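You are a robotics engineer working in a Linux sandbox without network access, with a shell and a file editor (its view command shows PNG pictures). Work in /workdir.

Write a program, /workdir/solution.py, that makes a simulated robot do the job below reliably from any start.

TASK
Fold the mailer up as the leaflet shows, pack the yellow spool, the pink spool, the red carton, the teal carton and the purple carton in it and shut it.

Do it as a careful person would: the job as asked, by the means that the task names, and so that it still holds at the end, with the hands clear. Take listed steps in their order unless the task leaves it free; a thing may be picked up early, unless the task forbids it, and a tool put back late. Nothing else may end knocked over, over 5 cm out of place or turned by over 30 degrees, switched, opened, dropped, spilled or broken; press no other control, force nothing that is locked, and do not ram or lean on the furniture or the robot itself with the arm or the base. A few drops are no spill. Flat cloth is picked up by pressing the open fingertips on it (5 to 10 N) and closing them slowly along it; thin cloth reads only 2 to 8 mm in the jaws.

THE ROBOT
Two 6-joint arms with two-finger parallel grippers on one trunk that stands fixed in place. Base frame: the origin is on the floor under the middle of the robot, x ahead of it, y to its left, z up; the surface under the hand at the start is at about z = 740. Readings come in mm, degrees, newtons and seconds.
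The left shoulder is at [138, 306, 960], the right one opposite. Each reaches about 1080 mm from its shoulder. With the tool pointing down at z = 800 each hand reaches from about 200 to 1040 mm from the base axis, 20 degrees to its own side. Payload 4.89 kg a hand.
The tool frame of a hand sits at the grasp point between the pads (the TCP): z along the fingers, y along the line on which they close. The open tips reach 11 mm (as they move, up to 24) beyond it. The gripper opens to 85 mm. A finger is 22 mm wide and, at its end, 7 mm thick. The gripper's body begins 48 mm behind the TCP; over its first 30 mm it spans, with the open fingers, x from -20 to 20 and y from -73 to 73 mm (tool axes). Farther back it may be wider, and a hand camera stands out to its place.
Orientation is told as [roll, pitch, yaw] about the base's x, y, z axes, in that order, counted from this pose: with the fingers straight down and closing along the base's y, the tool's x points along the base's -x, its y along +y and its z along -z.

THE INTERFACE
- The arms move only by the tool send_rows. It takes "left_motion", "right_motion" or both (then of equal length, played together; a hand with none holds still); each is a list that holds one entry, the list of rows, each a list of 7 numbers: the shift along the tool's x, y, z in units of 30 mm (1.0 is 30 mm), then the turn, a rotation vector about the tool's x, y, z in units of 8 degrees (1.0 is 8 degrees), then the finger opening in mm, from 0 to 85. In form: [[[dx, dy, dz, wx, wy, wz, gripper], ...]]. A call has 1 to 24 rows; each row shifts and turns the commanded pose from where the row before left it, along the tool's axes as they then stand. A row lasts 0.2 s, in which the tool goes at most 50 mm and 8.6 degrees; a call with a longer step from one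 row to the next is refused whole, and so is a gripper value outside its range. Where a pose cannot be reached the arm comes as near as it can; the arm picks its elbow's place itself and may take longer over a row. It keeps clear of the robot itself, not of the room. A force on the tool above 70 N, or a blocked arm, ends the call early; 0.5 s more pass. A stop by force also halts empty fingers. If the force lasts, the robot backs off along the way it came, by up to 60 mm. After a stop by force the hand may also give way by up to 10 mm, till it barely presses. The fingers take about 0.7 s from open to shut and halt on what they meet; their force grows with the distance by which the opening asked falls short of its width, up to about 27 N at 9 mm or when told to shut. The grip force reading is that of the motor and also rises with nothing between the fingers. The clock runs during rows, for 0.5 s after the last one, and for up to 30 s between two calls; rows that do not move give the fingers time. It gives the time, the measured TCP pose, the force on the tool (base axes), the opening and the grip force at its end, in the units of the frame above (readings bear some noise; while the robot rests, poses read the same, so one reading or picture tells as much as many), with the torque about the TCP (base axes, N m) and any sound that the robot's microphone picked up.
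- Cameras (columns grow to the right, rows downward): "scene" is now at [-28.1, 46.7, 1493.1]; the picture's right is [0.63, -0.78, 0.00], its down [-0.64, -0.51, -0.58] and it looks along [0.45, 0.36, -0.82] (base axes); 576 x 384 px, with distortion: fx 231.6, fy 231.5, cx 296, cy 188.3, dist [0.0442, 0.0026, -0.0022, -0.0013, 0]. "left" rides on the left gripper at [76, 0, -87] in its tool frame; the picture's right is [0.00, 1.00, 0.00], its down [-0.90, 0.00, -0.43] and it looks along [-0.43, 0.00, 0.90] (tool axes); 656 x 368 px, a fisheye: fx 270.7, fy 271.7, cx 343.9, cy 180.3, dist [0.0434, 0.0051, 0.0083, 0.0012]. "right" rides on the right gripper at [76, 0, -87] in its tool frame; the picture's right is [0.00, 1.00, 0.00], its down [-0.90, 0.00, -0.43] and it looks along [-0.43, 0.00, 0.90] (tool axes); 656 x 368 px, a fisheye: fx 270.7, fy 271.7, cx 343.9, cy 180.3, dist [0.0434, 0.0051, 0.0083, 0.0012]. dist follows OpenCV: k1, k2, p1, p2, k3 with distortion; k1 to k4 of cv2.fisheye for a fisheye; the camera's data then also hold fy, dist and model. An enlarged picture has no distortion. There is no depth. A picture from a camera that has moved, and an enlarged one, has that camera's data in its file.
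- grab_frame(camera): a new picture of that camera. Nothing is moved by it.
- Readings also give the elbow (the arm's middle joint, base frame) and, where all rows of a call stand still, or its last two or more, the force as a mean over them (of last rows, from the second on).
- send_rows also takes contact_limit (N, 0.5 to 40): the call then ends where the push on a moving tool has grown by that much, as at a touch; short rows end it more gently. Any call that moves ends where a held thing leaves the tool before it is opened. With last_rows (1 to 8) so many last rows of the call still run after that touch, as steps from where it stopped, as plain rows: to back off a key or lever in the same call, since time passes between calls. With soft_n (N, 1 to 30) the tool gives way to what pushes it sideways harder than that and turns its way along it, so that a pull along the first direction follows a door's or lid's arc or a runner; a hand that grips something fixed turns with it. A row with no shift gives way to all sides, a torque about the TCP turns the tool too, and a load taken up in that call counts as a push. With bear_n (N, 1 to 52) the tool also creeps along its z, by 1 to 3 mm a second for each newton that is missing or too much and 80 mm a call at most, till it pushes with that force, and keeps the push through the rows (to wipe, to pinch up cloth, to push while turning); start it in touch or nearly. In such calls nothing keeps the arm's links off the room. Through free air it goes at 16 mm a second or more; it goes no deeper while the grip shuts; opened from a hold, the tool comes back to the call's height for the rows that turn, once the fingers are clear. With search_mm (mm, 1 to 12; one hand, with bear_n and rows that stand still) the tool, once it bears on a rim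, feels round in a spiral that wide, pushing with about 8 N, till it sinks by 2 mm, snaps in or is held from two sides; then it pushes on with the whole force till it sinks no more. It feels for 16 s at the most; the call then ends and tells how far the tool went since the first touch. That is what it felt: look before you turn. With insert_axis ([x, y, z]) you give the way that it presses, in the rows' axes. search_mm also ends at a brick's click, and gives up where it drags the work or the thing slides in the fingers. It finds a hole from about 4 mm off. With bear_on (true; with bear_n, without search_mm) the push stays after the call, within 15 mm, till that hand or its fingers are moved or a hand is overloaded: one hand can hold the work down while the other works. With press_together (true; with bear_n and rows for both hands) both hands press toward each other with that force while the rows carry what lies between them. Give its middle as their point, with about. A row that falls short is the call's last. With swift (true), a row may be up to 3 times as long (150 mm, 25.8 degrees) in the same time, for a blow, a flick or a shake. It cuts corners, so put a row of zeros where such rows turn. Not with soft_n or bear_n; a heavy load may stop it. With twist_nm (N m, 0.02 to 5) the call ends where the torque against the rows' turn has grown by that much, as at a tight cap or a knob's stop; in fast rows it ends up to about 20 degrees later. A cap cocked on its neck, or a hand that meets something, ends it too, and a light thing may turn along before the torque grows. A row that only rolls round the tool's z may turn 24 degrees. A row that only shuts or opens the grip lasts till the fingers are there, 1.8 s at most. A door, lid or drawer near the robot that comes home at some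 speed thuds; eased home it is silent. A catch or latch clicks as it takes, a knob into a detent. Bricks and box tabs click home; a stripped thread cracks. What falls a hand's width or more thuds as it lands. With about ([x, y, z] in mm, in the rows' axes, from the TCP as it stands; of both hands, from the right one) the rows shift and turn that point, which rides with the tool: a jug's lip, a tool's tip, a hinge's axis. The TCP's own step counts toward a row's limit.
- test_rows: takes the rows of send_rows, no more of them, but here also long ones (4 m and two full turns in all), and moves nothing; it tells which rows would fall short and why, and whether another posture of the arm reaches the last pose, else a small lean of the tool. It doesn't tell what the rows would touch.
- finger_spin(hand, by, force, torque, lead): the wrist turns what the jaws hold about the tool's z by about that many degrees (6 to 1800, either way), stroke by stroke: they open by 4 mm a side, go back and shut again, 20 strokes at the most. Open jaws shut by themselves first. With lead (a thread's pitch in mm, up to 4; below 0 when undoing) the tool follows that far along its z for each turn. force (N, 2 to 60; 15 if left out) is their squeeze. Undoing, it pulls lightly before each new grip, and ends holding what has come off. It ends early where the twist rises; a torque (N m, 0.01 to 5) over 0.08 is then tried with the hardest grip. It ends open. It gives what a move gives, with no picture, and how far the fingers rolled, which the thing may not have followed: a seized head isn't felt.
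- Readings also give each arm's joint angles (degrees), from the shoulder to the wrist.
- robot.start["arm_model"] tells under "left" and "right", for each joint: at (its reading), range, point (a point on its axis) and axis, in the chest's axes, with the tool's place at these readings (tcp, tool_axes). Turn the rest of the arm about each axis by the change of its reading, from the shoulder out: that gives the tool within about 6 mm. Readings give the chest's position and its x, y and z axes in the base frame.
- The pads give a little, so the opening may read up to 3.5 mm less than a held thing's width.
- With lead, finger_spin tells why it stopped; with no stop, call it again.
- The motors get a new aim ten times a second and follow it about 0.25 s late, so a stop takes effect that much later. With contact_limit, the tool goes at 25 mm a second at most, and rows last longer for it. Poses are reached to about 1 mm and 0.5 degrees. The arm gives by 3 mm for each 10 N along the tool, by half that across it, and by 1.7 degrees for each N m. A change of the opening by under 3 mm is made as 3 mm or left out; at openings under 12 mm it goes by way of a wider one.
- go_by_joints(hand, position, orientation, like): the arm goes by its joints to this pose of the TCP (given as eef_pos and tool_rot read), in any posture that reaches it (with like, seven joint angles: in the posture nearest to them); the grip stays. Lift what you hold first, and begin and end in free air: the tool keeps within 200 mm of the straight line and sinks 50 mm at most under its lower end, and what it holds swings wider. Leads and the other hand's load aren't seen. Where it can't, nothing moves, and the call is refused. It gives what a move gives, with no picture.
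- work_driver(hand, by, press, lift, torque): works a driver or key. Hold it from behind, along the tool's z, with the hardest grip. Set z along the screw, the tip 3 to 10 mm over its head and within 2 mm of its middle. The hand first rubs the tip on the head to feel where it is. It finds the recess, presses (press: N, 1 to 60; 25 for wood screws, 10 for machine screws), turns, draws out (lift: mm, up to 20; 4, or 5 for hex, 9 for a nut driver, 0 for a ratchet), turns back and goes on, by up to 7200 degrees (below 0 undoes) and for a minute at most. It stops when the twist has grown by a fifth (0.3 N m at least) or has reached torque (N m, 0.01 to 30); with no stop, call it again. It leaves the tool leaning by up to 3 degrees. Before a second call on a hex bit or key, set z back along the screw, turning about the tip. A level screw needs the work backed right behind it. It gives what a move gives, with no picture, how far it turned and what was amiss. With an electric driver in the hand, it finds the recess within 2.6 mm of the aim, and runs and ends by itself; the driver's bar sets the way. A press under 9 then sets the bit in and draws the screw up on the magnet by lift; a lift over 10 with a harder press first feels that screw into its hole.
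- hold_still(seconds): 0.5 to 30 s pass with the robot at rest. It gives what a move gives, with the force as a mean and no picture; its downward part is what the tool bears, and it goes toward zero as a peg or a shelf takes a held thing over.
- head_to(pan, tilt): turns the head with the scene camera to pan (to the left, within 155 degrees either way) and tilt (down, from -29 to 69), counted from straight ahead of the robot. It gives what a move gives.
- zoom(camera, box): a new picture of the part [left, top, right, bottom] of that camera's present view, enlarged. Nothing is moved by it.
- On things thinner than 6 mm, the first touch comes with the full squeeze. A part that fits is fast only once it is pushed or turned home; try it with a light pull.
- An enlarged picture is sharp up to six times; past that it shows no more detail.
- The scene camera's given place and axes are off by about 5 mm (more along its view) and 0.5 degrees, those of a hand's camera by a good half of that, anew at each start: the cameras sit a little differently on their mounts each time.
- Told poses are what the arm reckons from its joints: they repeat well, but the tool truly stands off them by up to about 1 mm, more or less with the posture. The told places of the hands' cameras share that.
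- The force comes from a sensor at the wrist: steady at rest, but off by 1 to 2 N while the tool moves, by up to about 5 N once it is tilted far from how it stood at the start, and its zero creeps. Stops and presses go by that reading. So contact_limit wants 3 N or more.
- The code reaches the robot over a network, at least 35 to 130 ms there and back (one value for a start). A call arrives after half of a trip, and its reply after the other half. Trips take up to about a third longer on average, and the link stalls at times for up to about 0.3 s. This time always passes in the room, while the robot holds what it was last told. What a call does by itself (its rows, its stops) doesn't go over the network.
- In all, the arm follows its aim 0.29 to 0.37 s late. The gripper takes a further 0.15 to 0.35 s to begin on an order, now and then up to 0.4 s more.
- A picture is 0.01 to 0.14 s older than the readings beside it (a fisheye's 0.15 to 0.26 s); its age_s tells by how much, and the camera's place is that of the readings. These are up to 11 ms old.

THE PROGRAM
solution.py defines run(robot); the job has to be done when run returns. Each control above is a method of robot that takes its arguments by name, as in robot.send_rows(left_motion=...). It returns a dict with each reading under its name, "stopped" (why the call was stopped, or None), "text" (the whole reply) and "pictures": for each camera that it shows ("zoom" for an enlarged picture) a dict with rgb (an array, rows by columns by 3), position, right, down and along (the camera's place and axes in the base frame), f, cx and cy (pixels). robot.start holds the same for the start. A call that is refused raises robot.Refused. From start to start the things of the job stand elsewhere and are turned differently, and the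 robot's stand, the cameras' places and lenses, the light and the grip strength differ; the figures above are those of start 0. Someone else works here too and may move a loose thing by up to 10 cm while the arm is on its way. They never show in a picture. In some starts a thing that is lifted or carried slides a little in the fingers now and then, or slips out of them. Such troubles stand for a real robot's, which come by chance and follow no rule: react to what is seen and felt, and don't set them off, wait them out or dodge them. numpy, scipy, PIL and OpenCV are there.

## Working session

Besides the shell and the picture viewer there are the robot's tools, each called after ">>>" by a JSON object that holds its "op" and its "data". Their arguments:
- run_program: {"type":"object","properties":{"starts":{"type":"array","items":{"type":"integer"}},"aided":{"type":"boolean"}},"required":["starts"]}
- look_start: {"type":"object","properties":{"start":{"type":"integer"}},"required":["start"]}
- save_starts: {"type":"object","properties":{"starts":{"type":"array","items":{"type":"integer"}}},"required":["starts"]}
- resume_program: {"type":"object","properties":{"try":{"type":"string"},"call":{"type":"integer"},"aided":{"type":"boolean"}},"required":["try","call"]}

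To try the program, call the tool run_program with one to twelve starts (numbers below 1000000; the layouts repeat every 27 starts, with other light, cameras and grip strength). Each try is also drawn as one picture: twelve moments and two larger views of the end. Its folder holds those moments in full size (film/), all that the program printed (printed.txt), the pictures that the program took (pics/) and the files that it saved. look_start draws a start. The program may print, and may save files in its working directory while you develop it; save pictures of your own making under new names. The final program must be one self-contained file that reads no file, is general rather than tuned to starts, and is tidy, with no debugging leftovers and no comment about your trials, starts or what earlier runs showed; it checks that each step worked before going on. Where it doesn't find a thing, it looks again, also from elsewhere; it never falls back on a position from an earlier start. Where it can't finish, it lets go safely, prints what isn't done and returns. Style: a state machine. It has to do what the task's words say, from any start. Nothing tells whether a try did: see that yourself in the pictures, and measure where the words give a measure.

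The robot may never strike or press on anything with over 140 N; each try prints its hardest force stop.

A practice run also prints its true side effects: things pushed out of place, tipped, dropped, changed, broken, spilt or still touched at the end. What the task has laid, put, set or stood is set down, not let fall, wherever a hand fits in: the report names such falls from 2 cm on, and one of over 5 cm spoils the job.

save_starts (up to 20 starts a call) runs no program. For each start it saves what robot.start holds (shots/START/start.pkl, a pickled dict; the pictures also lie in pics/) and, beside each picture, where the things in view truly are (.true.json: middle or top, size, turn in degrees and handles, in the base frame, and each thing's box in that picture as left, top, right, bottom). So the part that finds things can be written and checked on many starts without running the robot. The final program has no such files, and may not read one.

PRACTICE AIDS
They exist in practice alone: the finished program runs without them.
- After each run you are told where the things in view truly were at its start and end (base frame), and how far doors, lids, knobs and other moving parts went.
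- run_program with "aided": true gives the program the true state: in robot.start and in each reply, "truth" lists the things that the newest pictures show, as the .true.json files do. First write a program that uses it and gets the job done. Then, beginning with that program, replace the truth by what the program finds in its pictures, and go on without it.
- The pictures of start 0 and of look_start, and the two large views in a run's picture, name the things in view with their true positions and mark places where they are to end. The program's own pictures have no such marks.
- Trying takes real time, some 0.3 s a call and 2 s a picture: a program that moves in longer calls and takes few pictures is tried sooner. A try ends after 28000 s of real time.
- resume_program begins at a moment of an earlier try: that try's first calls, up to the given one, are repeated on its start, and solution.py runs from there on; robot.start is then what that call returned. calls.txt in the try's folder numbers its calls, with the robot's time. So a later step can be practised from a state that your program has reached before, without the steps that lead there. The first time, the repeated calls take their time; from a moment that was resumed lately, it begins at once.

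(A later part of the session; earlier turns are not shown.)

View /workdir/dev/ov_left_0.png

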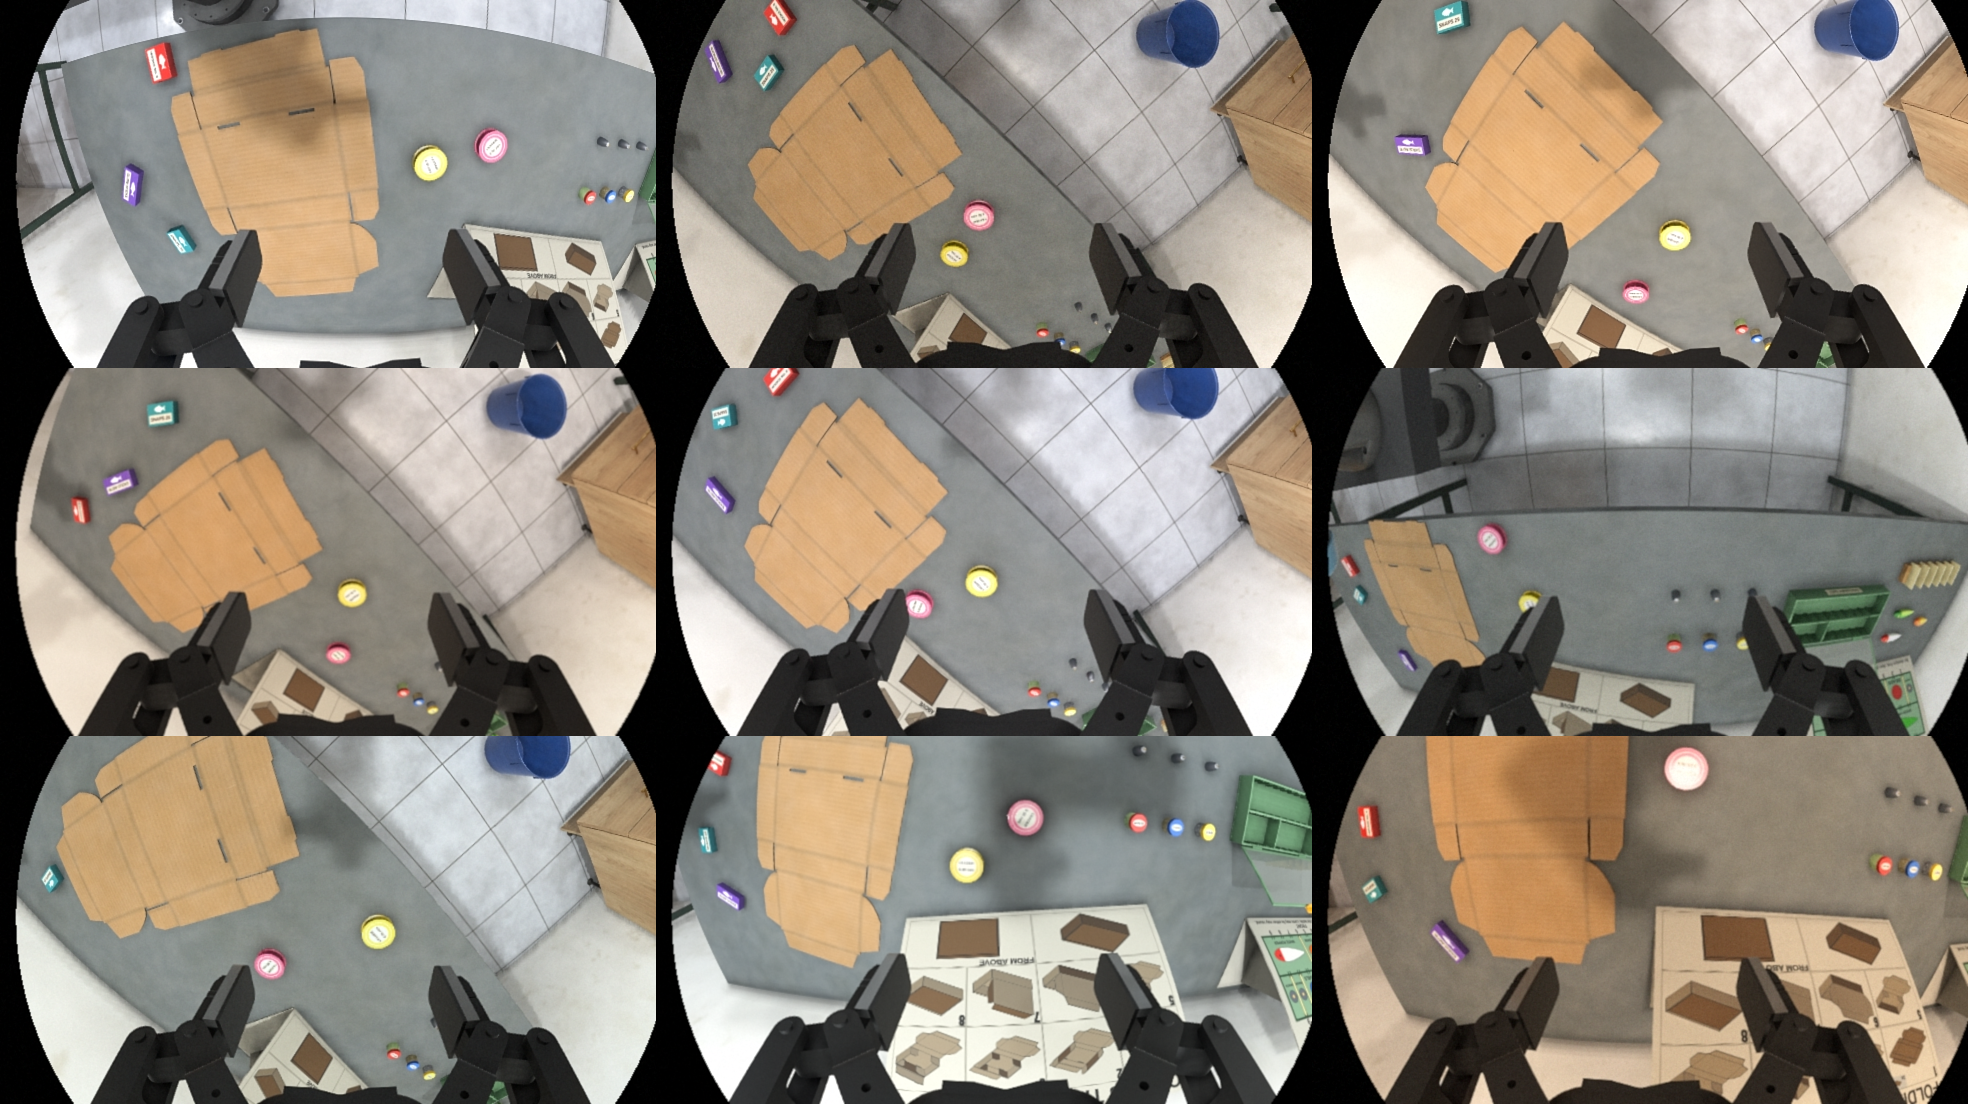

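View /workdir/dev/ov_scene_1.png

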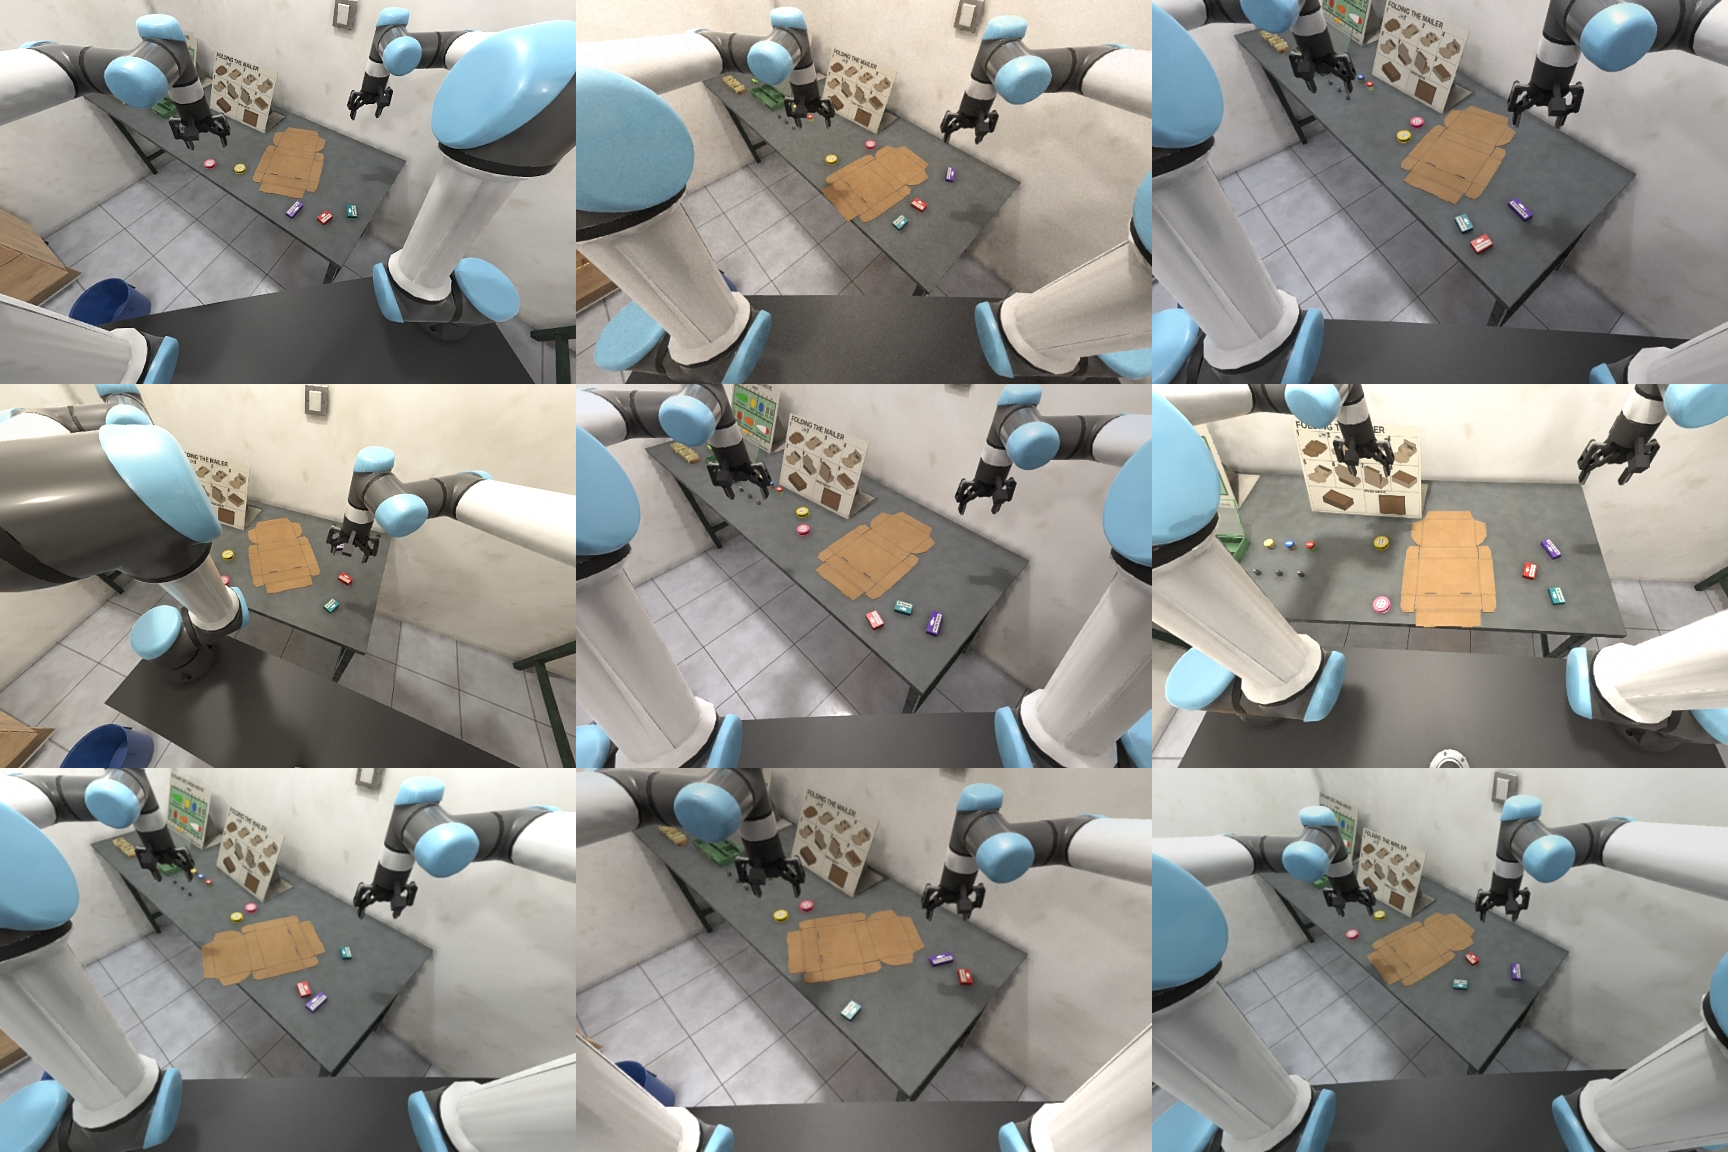

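View /workdir/dev/ov_scene_2.png

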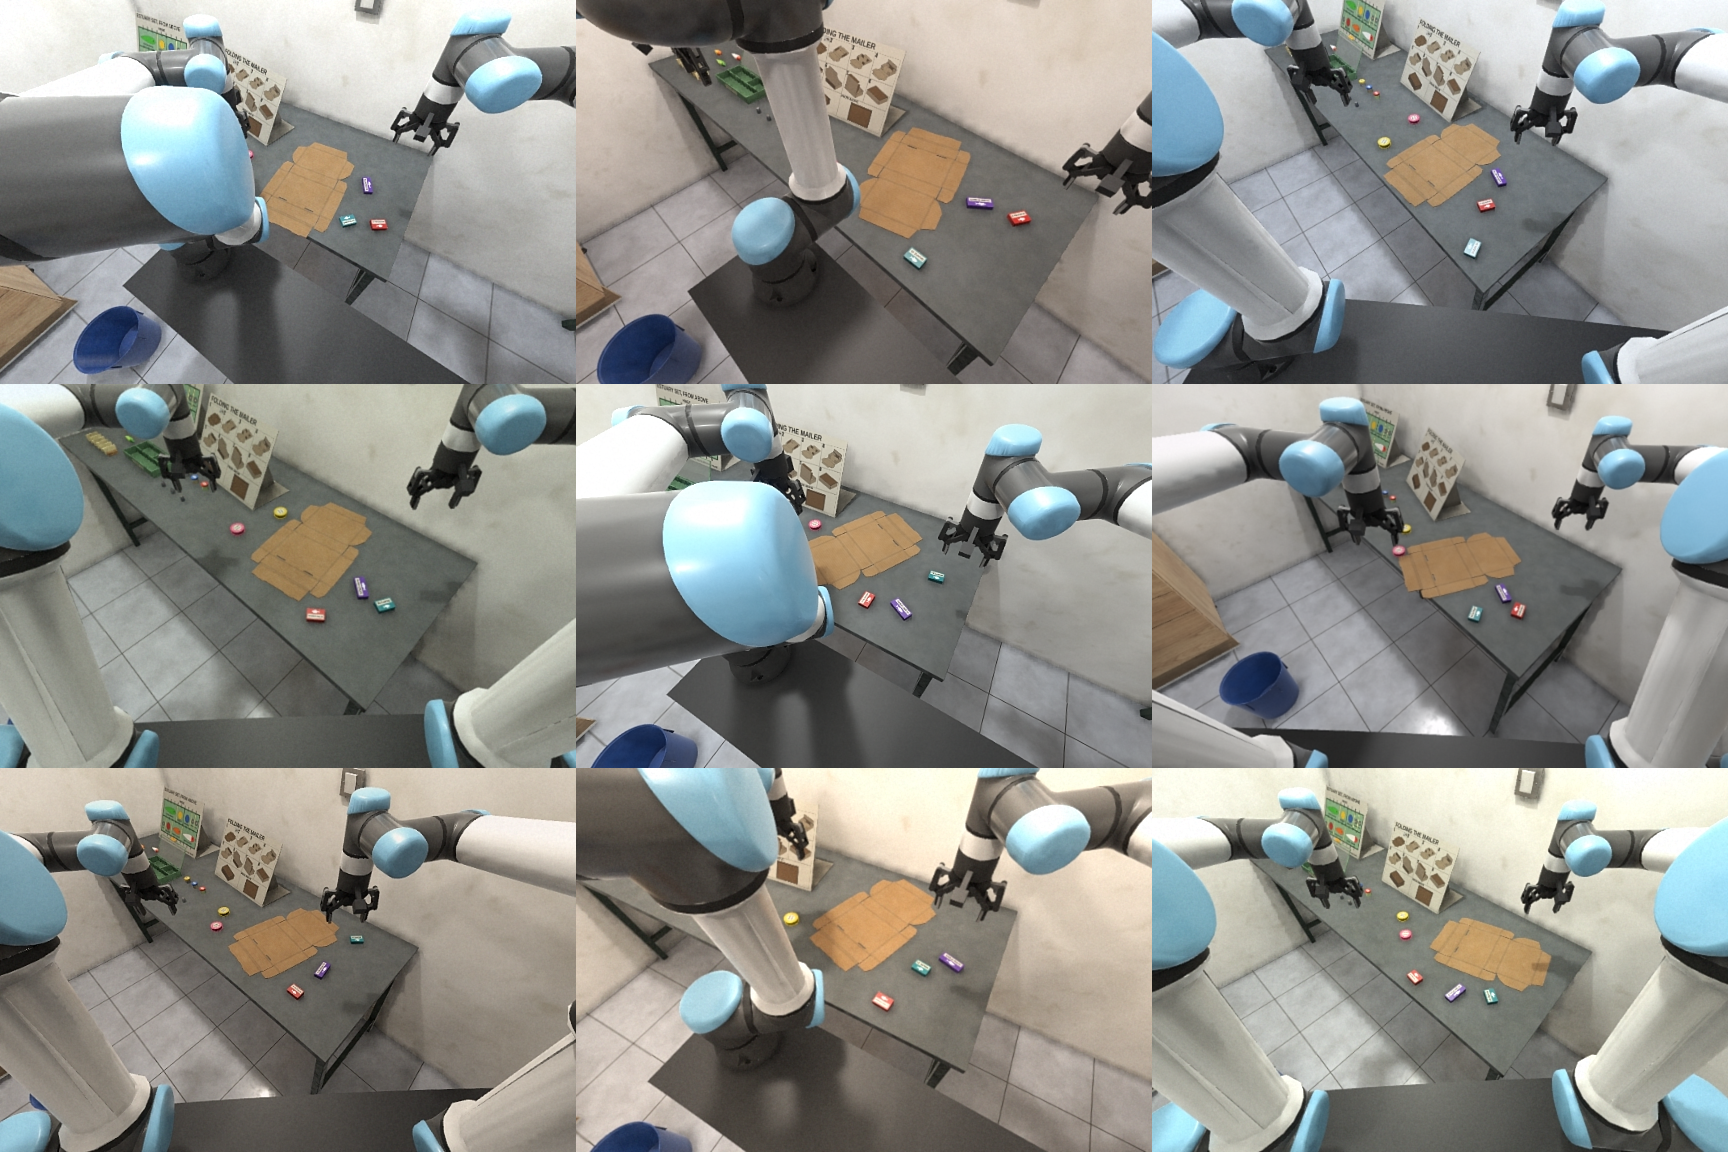

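```bash
cd /workdir; cat > solution.py <<'E'
import numpy as np, cv2
def run(robot):
    r=robot.head_to(pan=10,tilt=35)
    print(r['text'])
    r=robot.grab_frame(camera='scene')
    print(r['text'])
    r=robot.send_rows(left_motion=[[[1.5,0,0,0,0,0,85]]*4+[[0,1.5,0,0,0,0,85]]*2])
    print(r['text']); print(r.keys()); print(r['pictures'].keys())
    r=robot.head_to(pan=22,tilt=35)
    r=robot.grab_frame(camera='scene')
    r=robot.zoom(camera='scene',box=[220,120,380,260])
    print(r['text']); print({k:(v if k!='rgb' else v.shape) for k,v in r['pictures']['zoom'].items()})
    r=robot.send_rows(left_motion=[[[0,0,0,0,1,0,85]]*5])
    print(r['text'])
    r=robot.zoom(camera='left',box=[200,100,480,330])
    print(r['text']); print({k:(v if k!='rgb' else v.shape) for k,v in r['pictures']['zoom'].items()})
    r=robot.test_rows(left_motion=[[[0,0,0,0,1,0,85]]*5])
    print(r)
E
```

```text
(no output)
```

>>> {"op": "run_program", "data": {"starts": [14], "aided": true}}

```text
start 14: the program ran to its end; ended at 7 s after 9 calls; force stops 0; side effects: none; picture: runs/003_start14/film.png
truly, at the start (base frame, mm): mailer middle [426.0, 31.0, 741.0], turned -87.0 degrees; yellow spool middle [546.0, 274.0, 748.0], turned 2.0 degrees; mailer inside top [428.0, 31.0, 743.0], turned -87.0 degrees; pink spool middle [309.0, 229.0, 748.0], turned -6.0 degrees; red carton middle [454.0, -235.0, 748.0], turned -16.0 degrees; teal carton middle [366.0, -307.0, 748.0], turned 8.0 degrees; purple carton middle [548.0, -317.0, 748.0], turned 27.0 degrees; leaflet middle [776.0, 353.0, 873.0], turned -92.0 degrees; mailer left lid wing middle [609.0, 155.0, 741.0], turned to 0.0 degrees (shut 90.0, open 0.0); mailer left back ear middle [515.0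, 161.0, 741.0], turned to 0.0 degrees (shut 90.0, open 0.0); mailer left side middle [420.0, 156.0, 741.0], turned to 0.0 degrees (shut 90.0, open 0.0); mailer lid middle [612.0, 40.0, 741.0], turned to -0.0 degrees (shut 90.0, open 0.0); mailer back wall middle [522.0, 35.0, 741.0], turned to -0.0 degrees (shut 90.0, open 0.0); mailer lid flap middle [698.0, 44.0, 741.0], turned to 0.0 degrees (shut 90.0, open 0.0); red bead pot middle [515.0, 510.0, 753.0], turned -90.0 degrees; mailer left front ear middle [322.0, 151.0, 741.0], turned to -0.0 degrees (shut 90.0, open 0.0)
truly, at the end (base frame, mm): mailer middle [426.0, 31.0, 741.0], turned -87.0 degrees; yellow spool middle [546.0, 274.0, 748.0], turned 2.0 degrees; mailer inside top [428.0, 31.0, 743.0], turned -87.0 degrees; pink spool middle [309.0, 229.0, 748.0], turned -6.0 degrees; red carton middle [454.0, -235.0, 748.0], turned -16.0 degrees; teal carton middle [366.0, -307.0, 748.0], turned 8.0 degrees; purple carton middle [548.0, -317.0, 748.0], turned 27.0 degrees; bell sinker middle [405.0, 510.0, 753.0], turned -90.0 degrees; red bead pot middle [515.0, 510.0, 753.0], turned -90.0 degrees; mailer left side middle [420.0, 156.0, 741.0], turned to 0.0 degrees (shut 90.0, open 0.0); mailer left back ear middle [515.0, 161.0, 741.0], turned to 0.0 degrees (shut 90.0, open 0.0); mailer left front ear middle [322.0, 151.0, 741.0], turned to -0.0 degrees (shut 90.0, open 0.0); bell sinker middle [405.0, 580.0, 753.0], turned -90.0 degrees; blue swivel pot middle [515.0, 580.0, 753.0], turned -90.0 degrees; mailer left lid wing middle [609.0, 155.0, 741.0], turned to 0.0 degrees (shut 90.0, open 0.0); leaflet middle [776.0, 353.0, 873.0], turned -92.0 degrees
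truly, parts that move: mailer left lid wing turns from 90 (shut) to 0 (open) degrees: 0 at the start, 0 to 0 on the way, 0 at the end; mailer left back ear turns from 90 (shut) to 0 (open) degrees: 0 at the start, 0 to 0 on the way, 0 at the end; mailer left side turns from 90 (shut) to 0 (open) degrees: 0 at the start, 0 to 0 on the way, 0 at the end; mailer lid turns from 90 (shut) to 0 (open) degrees: -0 at the start, -0 to -0 on the way, -0 at the end; mailer back wall turns from 90 (shut) to 0 (open) degrees: -0 at the start, -0 to -0 on the way, -0 at the end; mailer lid flap turns from 90 (shut) to 0 (open) degrees: 0 at the start, 0 to 0 on the way, 0 at the end; mailer left front ear turns from 90 (shut) to 0 (open) degrees: -0 at the start, -0 to -0 on the way, -0 at the end
ruth': [{'name': 'mailer', 'centre': [426.0, 31.0, 741.0], 'size': [203.0, 143.0, 3.0], 'yaw': -87.0, 'tilt': 0, 'foot_top_z': [740.0, 743.0]}, {'name': 'yellow spool', 'centre': [546.0, 274.0, 748.0], 'size': [50.0, 50.0, 17.0], 'yaw': 2.0, 'tilt': 0, 'foot_top_z': [740.0, 757.0]}, {'name': 'mailer inside', 'top': [428.0, 31.0, 743.0], 'size': [176.0, 106.0], 'yaw': -87.0}, {'name': 'pink spool', 'centre': [309.0, 229.0, 748.0], 'size': [50.0, 50.0, 17.0], 'yaw': -6.0, 'tilt': 0, 'foot_top_z': [740.0, 757.0]}, {'name': 'red carton', 'centre': [454.0, -235.0, 748.0], 'size': [52.0, 36.0, 17.0], 'yaw': -16.0, 'tilt': 0, 'foot_top_z': [740.0, 757.0]}, {'name': 'teal carton', 'centre': [366.0, -307.0, 748.0], 'size': [52.0, 36.0, 17.0], 'yaw': 8.0, 'tilt': 0, 'foot_top_z': [740.0, 757.0]}, {'name': 'purple carton', 'centre': [548.0, -317.0, 748.0], 'size': [75.0, 32.0, 17.0], 'yaw': 27.0, 'tilt': 0, 'foot_top_z': [740.0, 757.0]}, {'name': 'bell sinker', 'centre': [405.0, 510.0, 753.0], 'size':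 [16.0, 16.0, 27.0], 'yaw': -90.0, 'tilt': 0, 'foot_top_z': [740.0, 767.0]}, {'name': 'red bead pot', 'centre': [515.0, 510.0, 753.0], 'size': [28.0, 28.0, 26.0], 'yaw': -90.0, 'tilt': 0, 'foot_top_z': [740.0, 766.0]}, {'name': 'mailer left side', 'centre': [420.0, 156.0, 741.0], 'moves': 'turns', 'axis': [1.0, 0.05, 0.0], 'pivot': [421.0, 132.0, 741.0], 'now': 0.0, 'shut_open': [90.0, 0.0]}, {'name': 'mailer left back ear', 'centre': [515.0, 161.0, 741.0], 'handles': [[536.0, 152.0, 741.0]], 'moves': 'turns', 'axis': [0.05, -1.0, 0.0], 'pivot': [488.0, 160.0, 741.0], 'now': 0.0, 'shut_open': [90.0, 0.0]}, {'name': 'mailer left front ear', 'centre': [322.0, 151.0, 741.0], 'handles': [[300.0, 140.0, 741.0]], 'moves': 'turns', 'axis': [-0.05, 1.0, 0.0], 'pivot': [352.0, 153.0, 741.0], 'now': -0.0, 'shut_open': [90.0, 0.0]}, {'name': 'bell sinker', 'centre': [405.0, 580.0, 753.0], 'size': [16.0, 16.0, 27.0], 'yaw': -90.0, 'tilt': 0, 'foot_top_z': [740.0, 767.0]}, {'name': 'blue swivel pot', 'centre': [515.0, 580.0, 753.0], 'size': [28.0, 28.0, 26.0], 'yaw': -90.0, 'tilt': 0, 'foot_top_z': [740.0, 766.0]}, {'name': 'mailer left lid wing', 'centre': [609.0, 155.0, 741.0], 'handles': [[620.0, 169.0, 741.0]], 'moves': 'turns', 'axis': [1.0, 0.05, 0.0], 'pivot': [607.0, 137.0, 741.0], 'now': 0.0, 'shut_open': [90.0, 0.0]}, {'name': 'leaflet', 'centre': [776.0, 353.0, 873.0], 'size': [420.0, 193.0, 265.0], 'yaw': -92.0, 'tilt': 0, 'foot_top_z': [740.0, 1005.0]}], 'pictures': {}}
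```

```bash
cd /workdir; ls -R runs/003_start14 | head -60; cat runs/003_start14/calls.txt; cut -c1-900 runs/003_start14/printed.txt | head -120
```

```text
runs/003_start14:
calls.txt
film
film.png
pics
printed.txt
solution.py

runs/003_start14/film:
00_0s.png
01_0s.png
02_1s.png
03_1s.png
04_1s.png
05_1s.png
06_5s.png
07_5s.png
08_5s.png
09_5s.png
10_7s.png
11_7s.png

runs/003_start14/pics:
000_left.json
000_left.png
000_right.json
000_right.png
000_scene.json
000_scene.png
002_scene.json
002_scene.png
005_scene.json
005_scene.png
006_zoom.json
006_zoom.png
008_zoom.json
008_zoom.png
1 1.4 s head_to
2 1.5 s grab_frame
3 3.6 s send_rows
4 4.8 s head_to
5 5.0 s grab_frame
6 5.1 s zoom
7 6.9 s send_rows
8 7.0 s zoom
9 7.1 s test_rows
time_s: 1.4
left_eef_pos: [599.3, 257.2, 1002.5]
left_tool_rot: [0.0, 0.0, 0.0]
left_ft_force: [-0.2, 0.1, 0.0]
left_wrist_torque: [-0.02, -0.03, 0.0]
left_gripper_width: 85.3
left_gripper_force: 0.1
left_joint angles: [3.0, 10.6, 0.0, 99.3, 109.9, 90.0, 3.0]
left_elbow: [138.0, 408.9, 1378.1]
right_eef_pos: [536.1, -342.4, 1047.9]
right_tool_rot: [0.0, 0.0, 0.0]
right_ft_force: [0.1, 0.1, 0.0]
right_wrist_torque: [-0.01, 0.02, 0.0]
right_gripper_width: 85.3
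right_gripper_force: 0.0
right_joint angles: [-6.9, -2.3, 0.0, 106.3, 104.0, 90.0, -6.9]
right_elbow: [43.9, -411.0, 1384.9]
chest position: [0.3, -0.0, 959.9]
chest axes: [[1.0, 0.0, 0.0], [0.0, 1.0, 0.0], [0.0, 0.0, 1.0]]
head pan, tilt: [9.9, 35.1]
taken
time_s: 3.6
left_eef_pos: [418.8, 346.7, 1002.3]
left_tool_rot: [-0.1, 0.0, 0.0]
left_ft_force: [0.3, -0.2, -0.4]
left_wrist_torque: [0.02, 0.05, 0.0]
left_gripper_width: 85.3
left_gripper_force: 0.0
left_joint angles: [-10.0, -18.2, 0.0, 125.9, 107.7, 89.8, -10.0]
left_elbow: [-69.9, 390.0, 1364.2]
right_eef_pos: [536.2, -342.3, 1047.9]
right_tool_rot: [0.0, 0.0, 0.0]
right_ft_force: [0.0, 0.1, 0.2]
right_wrist_torque: [-0.01, -0.01, 0.0]
right_gripper_width: 85.3
right_gripper_force: 0.0
right_joint angles: [-6.9, -2.3, 0.0, 106.3, 104.0, 90.0, -6.9]
right_elbow: [43.9, -411.0, 1384.9]
left joints allow a turn about the tool's z of: [160.0, -180.0]
chest position: [0.3, 0.1, 959.9]
chest axes: [[1.0, 0.0001, -0.0001], [-0.0001, 1.0, 0.0], [0.0001, 0.0, 1.0]]
head pan, tilt: [9.9, 35.1]
dict_keys(['stopped', 'text', 'time_s', 'left_eef_pos', 'left_tool_rot', 'left_ft_force', 'left_wrist_torque', 'left_gripper_width', 'left_gripper_force', 'left_joint angles', 'left_elbow', 'right_eef_pos', 'right_tool_rot', 'right_ft_force', 'right_wrist_torque', 'right_gripper_width', 'right_gripper_force', 'right_joint angles', 'right_elbow', "left joints allow a turn about the tool's z of", 'chest position', 'chest axes', 'head pan, tilt', 'truth', 'pictures'])
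dict_keys([])
2.75 times; it has an f, cx and cy of its own
{'position': array([  -1.7,   34.1, 1521.7]), 'right': array([ 0.3745, -0.9272,  0.    ]), 'down': array([-0.5332, -0.2153, -0.8182]), 'along': array([ 0.7586,  0.3064, -0.575 ]), 'f': 727.8, 'cx': 276.8, 'cy': 186.9, 'age_s': 0.122, 'rgb': (384, 576, 3)}
time_s: 6.9
left_eef_pos: [419.1, 346.9, 1002.8]
left_tool_rot: [-0.2, 39.7, -0.2]
left_ft_force: [0.6, -0.9, 0.5]
left_wrist_torque: [0.05, -0.02, -0.21]
left_gripper_width: 85.3
left_gripper_force: 0.1
left_joint angles: [-6.9, 7.3, 0.0, 101.9, 69.6, 94.3, -5.5]
left_elbow: [113.9, 419.8, 1381.9]
right_eef_pos: [536.1, -342.5, 1047.9]
right_tool_rot: [0.0, 0.0, 0.0]
right_ft_force: [0.1, -0.2, 0.0]
right_wrist_torque: [0.02, 0.01, 0.0]
right_gripper_width: 85.3
right_gripper_force: 0.2
right_joint angles: [-6.9, -2.3, 0.0, 106.3, 104.0, 90.0, -6.9]
right_elbow: [43.9, -411.0, 1384.9]
left joints allow a turn about the tool's z of: [170.0, -180.0]
chest position: [0.3, -0.0, 959.9]
chest axes: [[1.0, -0.0001, 0.0], [0.0001, 1.0, 0.0], [0.0, 0.0, 1.0]]
head pan, tilt: [22.0, 35.1]
1.95 times; it has an f, cx and cy of its own
{'position': array([ 416. ,  348. , 1119.2]), 'right': array([ 0.002 ,  1.    , -0.0044]), 'down': array([ 0.969 , -0.0029, -0.2473]), 'along': array([-0.2473, -0.0037, -0.969 ]), 'f': 528.9, 'cx': 338.7, 'cy': 239.8, 'age_s': 0.223, 'rgb': (656, 656, 3)}
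{'stopped': None, 'text': 'every row is in reach', 'every row is in reach': '', 'truth': [{'name': 'mailer', 'centre': [426.0, 31.0, 741.0], 'size': [203.0, 143.0, 3.0], 'yaw': -87.0, 'tilt': 0, 'foot_top_z': [740.0, 743.0]}, {'name': 'yellow spool', 'centre': [546.0, 274.0, 748.0], 'size': [50.0, 50.0, 17.0], 'yaw': 2.0, 'tilt': 0, 'foot_top_z': [740.0, 757.0]}, {'name': 'mailer inside', 'top': [428.0, 31.0, 743.0], 'size': [176.0, 106.0], 'yaw': -87.0}, {'name': 'pink spool', 'centre': [309.0, 229.0, 748.0], 'size': [50.0, 50.0, 17.0], 'yaw': -6.0, 'tilt': 0, 'foot_top_z': [740.0, 757.0]}, {'name': 'red carton', 'centre': [454.0, -235.0, 748.0], 'size': [52.0, 36.0, 17.0], 'yaw': -16.0, 'tilt': 0, 'foot_top_z': [740.0, 757.0]}, {'name': 'teal carton', 'centre': [366.0, -307.0, 748.0], 'size': [52.0, 36.0, 17.0], 'yaw': 8.0, 'tilt': 0, 'foot_top_z': [740.0, 757.0]}, {'name': 'purple car
```

View /workdir/runs/003_start14/pics/006_zoom.png

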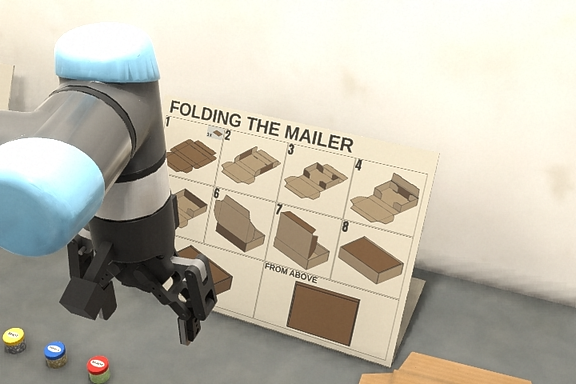

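View /workdir/runs/003_start14/film.png

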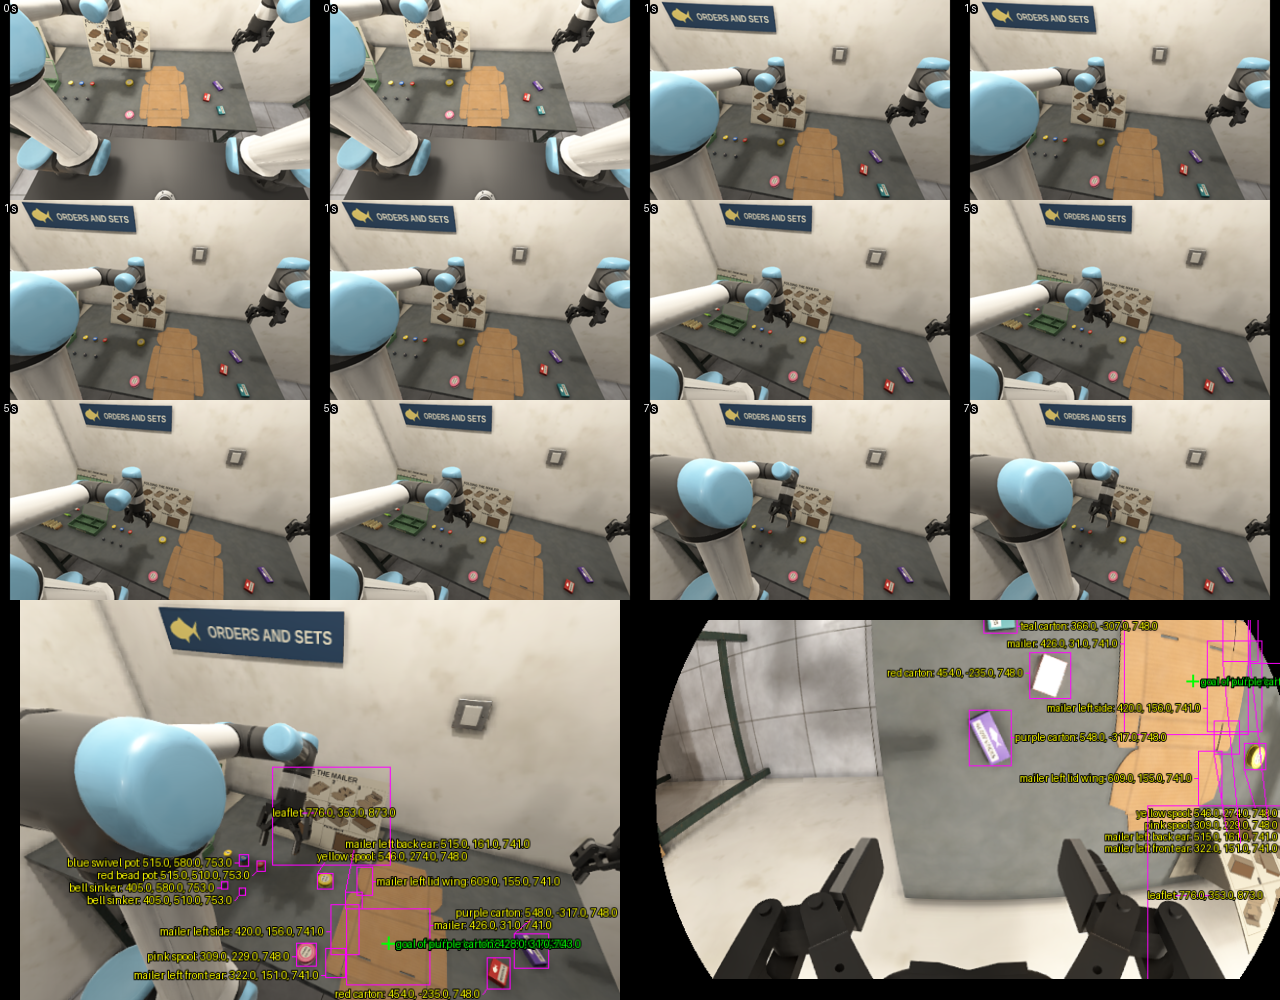

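```bash
cd /workdir; cat > dev/lib0.py <<'E'
import numpy as np, cv2, math, pickle, json
from scipy.spatial.transform import Rotation as Rot
R0=np.diag([-1.,1,-1])
def rpy(r=0,p=0,y=0): return Rot.from_euler('xyz',[r,p,y],degrees=True).as_matrix()@R0
def to_rpy(R): return Rot.from_matrix(R@R0).as_euler('xyz',degrees=True)
class Bot:
    def __init__(s,robot):
        s.r=robot; s.last=robot.start
        s.p={h:np.array(robot.start[h+'_eef_pos'],float) for h in('left','right')}
        s.R={h:rpy(*robot.start[h+'_tool_rot']) for h in('left','right')}
        s.g={h:85. for h in('left','right')}
    def sync(s,h):
        s.p[h]=np.array(s.last[h+'_eef_pos'],float); s.R[h]=rpy(*s.last[h+'_tool_rot'])
    def go(s,h,p=None,R=None,g=None,step=40,rstep=8,hold=0,**kw):
        p=s.p[h] if p is None else np.array(p,float); R=s.R[h] if R is None else R
        g=s.g[h] if g is None else g
        rv=Rot.from_matrix(s.R[h].T@R).as_rotvec(); d=p-s.p[h]
        n=max(1,math.ceil(np.linalg.norm(d)/step),math.ceil(np.degrees(np.linalg.norm(rv))/rstep))
        rows=[];Rc=s.R[h]
        for i in range(n):
            rows.append([*(Rc.T@d/n/30),*(np.degrees(rv)/n/8),g]); Rc=Rc@Rot.from_rotvec(rv/n).as_matrix()
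        rows+=[[0,0,0,0,0,0,g]]*hold
        rows=[[float(x) for x in r] for r in rows]
        for i in range(0,len(rows),24):
            s.last=s.r.send_rows(**{h+'_motion':[rows[i:i+24]]},**kw)
            if s.last['stopped']: break
        s.p[h]=p;s.R[h]=R;s.g[h]=g
        L=s.last
        print(h,'t',L['time_s'],'cmd',p.round(1),'got',L[h+'_eef_pos'],L[h+'_tool_rot'],'F',L[h+'_ft_force'],'w',L[h+'_gripper_width'],L['stopped'])
        if L['stopped']: s.sync(h)
        return L
E
cat dev/lib0.py > solution.py; cat >> solution.py <<'E'
def run(robot):
    b=Bot(robot)
    b.go('left',[560,353,980],rpy(0,-35,0))
    robot.grab_frame(camera='left')
    robot.zoom(camera='left',box=[160,10,520,330])
    b.go('left',[620,440,1000],rpy(0,-35,0))
    robot.zoom(camera='left',box=[190,40,500,330])
    b.go('left',[620,260,1000],rpy(0,-35,0))
    robot.zoom(camera='left',box=[190,40,500,330])
    b.go('left',[560,500,1050],rpy(0,0,0))
    for x in (330,470,620):
        b.go('right',[x,31,900],rpy(0,25.5,0))
        robot.grab_frame(camera='right')
        robot.zoom(camera='right',box=[160,0,530,368])
    b.go('right',[480,31,1050],rpy(0,25.5,0))
    robot.grab_frame(camera='right')
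    robot.zoom(camera='right',box=[160,0,530,368])
    # gripper shape
    b.go('right',[450,-130,930],rpy(0,0,0))
    b.go('left',[450,330,1000],rpy(0,0,-90))
    b.go('left',[450,130,930],rpy(0,-64.5,-90))
    for yaw,g in ((0,85),(0,0),(90,0),(90,85),(90,40),(90,15)):
        b.go('right',None,rpy(0,0,yaw),g,hold=4)
        robot.grab_frame(camera='left')
        robot.zoom(camera='left',box=[224,100,464,340])
E
```

```text
(no output)
```

>>> {"op": "run_program", "data": {"starts": [14]}}

```text
start 14: the program ran to its end; ended at 42 s after 41 calls; force stops 0; side effects: none; picture: runs/004_start14/film.png
truly, at the start (base frame, mm): mailer middle [426.0, 31.0, 741.0], turned -87.0 degrees; yellow spool middle [546.0, 274.0, 748.0], turned 2.0 degrees; mailer inside top [428.0, 31.0, 743.0], turned -87.0 degrees; pink spool middle [309.0, 229.0, 748.0], turned -6.0 degrees; red carton middle [454.0, -235.0, 748.0], turned -16.0 degrees; teal carton middle [366.0, -307.0, 748.0], turned 8.0 degrees; purple carton middle [548.0, -317.0, 748.0], turned 27.0 degrees; leaflet middle [776.0, 353.0, 873.0], turned -92.0 degrees; mailer left lid wing middle [609.0, 155.0, 741.0], turned to 0.0 degrees (shut 90.0, open 0.0); mailer left back ear middle [515.0, 161.0, 741.0], turned to 0.0 degrees (shut 90.0, open 0.0); mailer left side middle [420.0, 156.0, 741.0], turned to 0.0 degrees (shut 90.0, open 0.0); mailer lid middle [612.0, 40.0, 741.0], turned to -0.0 degrees (shut 90.0, open 0.0); mailer back wall middle [522.0, 35.0, 741.0], turned to -0.0 degrees (shut 90.0, open 0.0); mailer lid flap middle [698.0, 44.0, 741.0], turned to 0.0 degrees (shut 90.0, open 0.0); red bead pot middle [515.0, 510.0, 753.0], turned -90.0 degrees;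 mailer left front ear middle [322.0, 151.0, 741.0], turned to -0.0 degrees (shut 90.0, open 0.0)
truly, at the end (base frame, mm): mailer middle [426.0, 31.0, 741.0], turned -87.0 degrees; yellow spool middle [546.0, 274.0, 748.0], turned 2.0 degrees; mailer inside top [428.0, 31.0, 743.0], turned -87.0 degrees; pink spool middle [309.0, 229.0, 748.0], turned -6.0 degrees; red carton middle [454.0, -235.0, 748.0], turned -16.0 degrees; teal carton middle [366.0, -307.0, 748.0], turned 8.0 degrees; purple carton middle [548.0, -317.0, 748.0], turned 27.0 degrees; mailer left side middle [420.0, 156.0, 741.0], turned to 0.0 degrees (shut 90.0, open 0.0); mailer right side middle [432.0, -95.0, 741.0], turned to 0.0 degrees (shut 90.0, open 0.0); mailer left back ear middle [515.0, 161.0, 741.0], turned to 0.0 degrees (shut 90.0, open 0.0); mailer right back ear middle [527.0, -90.0, 741.0], turned to 0.0 degrees (shut 90.0, open 0.0); mailer back wall middle [522.0, 35.0, 741.0], turned to -0.0 degrees (shut 90.0, open 0.0); mailer right front ear middle [335.0, -99.0, 741.0], turned to -0.0 degrees (shut 90.0, open 0.0); mailer left front ear middle [322.0, 151.0, 741.0], turned to -0.0 degrees (shut 90.0, open 0.0); mailer front wall middle [330.0, 26.0, 741.0], turned to -0.0 degrees (shut 90.0, open 0.0); mailer left lid wing middle [609.0, 155.0, 741.0], turned to 0.0 degrees (shut 90.0, open 0.0)
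truly, parts that move: mailer left lid wing turns from 90 (shut) to 0 (open) degrees: 0 at the start, 0 to 0 on the way, 0 at the end; mailer left back ear turns from 90 (shut) to 0 (open) degrees: 0 at the start, 0 to 0 on the way, 0 at the end; mailer left side turns from 90 (shut) to 0 (open) degrees: 0 at the start, 0 to 0 on the way, 0 at the end; mailer lid turns from 90 (shut) to 0 (open) degrees: -0 at the start, -0 to -0 on the way, -0 at the end; mailer back wall turns from 90 (shut) to 0 (open) degrees: -0 at the start, -0 to -0 on the way, -0 at the end; mailer lid flap turns from 90 (shut) to 0 (open) degrees: 0 at the start, 0 to 0 on the way, 0 at the end; mailer left front ear turns from 90 (shut) to 0 (open) degrees: -0 at the start, -0 to -0 on the way, -0 at the end; mailer right back ear turns from 90 (shut) to 0 (open) degrees: 0 at the start, 0 to 0 on the way, 0 at the end
left t 1.9 cmd [560. 353. 980.] got [559.5, 353.3, 979.8] [0.2, -35.3, -0.2] F [1.4, 1.4, -1.2] w 85.3 None
left t 3.5 cmd [ 620.  440. 1000.] got [620.2, 440.5, 1000.4] [0.1, -35.1, -0.2] F [0.8, 1.2, -1.0] w 85.3 None
left t 5.3 cmd [ 620.  260. 1000.] got [619.3, 259.8, 999.8] [0.3, -35.1, -0.2] F [0.9, 1.5, -0.7] w 85.3 None
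left t 7.8 cmd [ 560.  500. 1050.] got [559.3, 500.6, 1049.7] [-0.2, -0.1, 0.0] F [0.6, -0.1, -0.1] w 85.3 None
right t 11.1 cmd [330.  31. 900.] got [329.9, 31.1, 899.3] [-0.4, 25.6, -0.2] F [0.4, -2.2, -0.7] w 85.3 None
right t 12.8 cmd [470.  31. 900.] got [470.5, 30.6, 900.2] [-0.3, 25.6, -0.1] F [0.5, -2.0, -0.9] w 85.3 None
right t 14.7 cmd [620.  31. 900.] got [619.8, 30.9, 899.8] [-0.3, 25.6, -0.1] F [0.7, -1.5, -0.7] w 85.3 None
right t 16.9 cmd [ 480.   31. 1050.] got [479.5, 30.8, 1049.6] [-0.3, 25.4, -0.2] F [0.7, -1.8, -0.9] w 85.3 None
right t 19.0 cmd [ 450. -130.  930.] got [449.7, -130.2, 929.8] [0.1, 0.2, -0.1] F [0.2, 0.1, 0.1] w 85.3 None
left t 22.2 cmd [ 450.  330. 1000.] got [450.2, 330.4, 999.3] [0.2, 0.0, -90.0] F [-0.1, 0.7, -0.2] w 85.3 None
left t 24.7 cmd [450. 130. 930.] got [450.2, 130.5, 930.6] [-0.3, -64.3, -89.5] F [0.2, -2.3, -1.6] w 85.3 None
right t 26.4 cmd [ 450. -130.  930.] got [449.9, -129.9, 929.9] [-0.1, 0.1, 0.0] F [0.1, 0.1, 0.1] w 85.3 None
right t 29.6 cmd [ 450. -130.  930.] got [449.9, -129.9, 929.9] [-0.1, 0.1, 0.0] F [0.3, 0.0, 0.2] w 0.0 None
right t 33.8 cmd [ 450. -130.  930.] got [449.9, -130.0, 929.9] [0.0, 0.1, 89.8] F [0.2, 0.2, 0.0] w 0.0 None
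right t 36.8 cmd [ 450. -130.  930.] got [449.9, -130.0, 929.9] [0.0, 0.1, 89.8] F [0.0, 0.1, 0.0] w 85.3 None
right t 39.4 cmd [ 450. -130.  930.] got [449.9, -130.0, 929.9] [0.0, 0.1, 89.8] F [0.2, 0.7, 0.1] w 39.7 None
right t 41.9 cmd [ 450. -130.  930.] got [449.9, -130.0, 929.9] [0.0, 0.1, 89.8] F [0.0, 0.5, -0.3] w 14.8 None
```

```bash
cd /workdir; ls runs/004_start14/pics/*.png | xargs -n1 basename | tr '\n' ' '; cat > dev/mont.py <<'E'
import sys,cv2,numpy as np
out,cols,h=sys.argv[1],int(sys.argv[2]),int(sys.argv[3])
ims=[]
for f in sys.argv[4:]:
    im=cv2.imread(f); im=cv2.resize(im,(int(im.shape[1]*h/im.shape[0]),h),interpolation=cv2.INTER_AREA if h<im.shape[0] else cv2.INTER_CUBIC)
    cv2.putText(im,f.split('/')[-1][:-4],(3,14),cv2.FONT_HERSHEY_SIMPLEX,.5,(0,255,255),1); ims.append(im)
w=max(i.shape[1] for i in ims)
ims=[np.pad(i,((0,0),(0,w-i.shape[1]),(0,0))) for i in ims]
while len(ims)%cols: ims.append(np.zeros_like(ims[0]))
cv2.imwrite(out,np.vstack([np.hstack(ims[i:i+cols]) for i in range(0,len(ims),cols)]))
E
P=runs/004_start14/pics; python3 dev/mont.py dev/m.png 2 900 $P/005_zoom.png $P/007_zoom.png
```

```text
000_left.png 000_right.png 000_scene.png 002_left.png 003_zoom.png 005_zoom.png 008_zoom.png 012_right.png 013_zoom.png 015_right.png 016_zoom.png 018_right.png 019_zoom.png 022_right.png 023_zoom.png 029_left.png 030_zoom.png 033_left.png 034_zoom.png 036_left.png 037_zoom.png 040_left.png 041_zoom.png 043_left.png 044_zoom.png 047_left.png 048_zoom.png [ WARN:0@0.044] global loadsave.cpp:275 findDecoder imread_('runs/004_start14/pics/007_zoom.png'): can't open/read file: check file path/integrity
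Traceback (most recent call last):
  File "/workdir/dev/mont.py", line 5, in <module>
    im=cv2.imread(f); im=cv2.resize(im,(int(im.shape[1]*h/im.shape[0]),h),interpolation=cv2.INTER_AREA if h<im.shape[0] else cv2.INTER_CUBIC)
                                            ^^^^^^^^
AttributeError: 'NoneType' object has no attribute 'shape'
```

View /workdir/dev/m.png

```text
The path /workdir/dev/m.png does not exist. Please provide a valid path.
```

```bash
cd /workdir; P=runs/004_start14/pics; python3 - <<'E'
import cv2,numpy as np
a=[cv2.resize(cv2.imread(f'runs/004_start14/pics/{n}_zoom.png')[::-1,::-1],None,fx=1.4,fy=1.4,interpolation=cv2.INTER_CUBIC) for n in('005','008')]
cv2.imwrite('dev/m.png',np.hstack(a))
E
```

```text
(no output)
```

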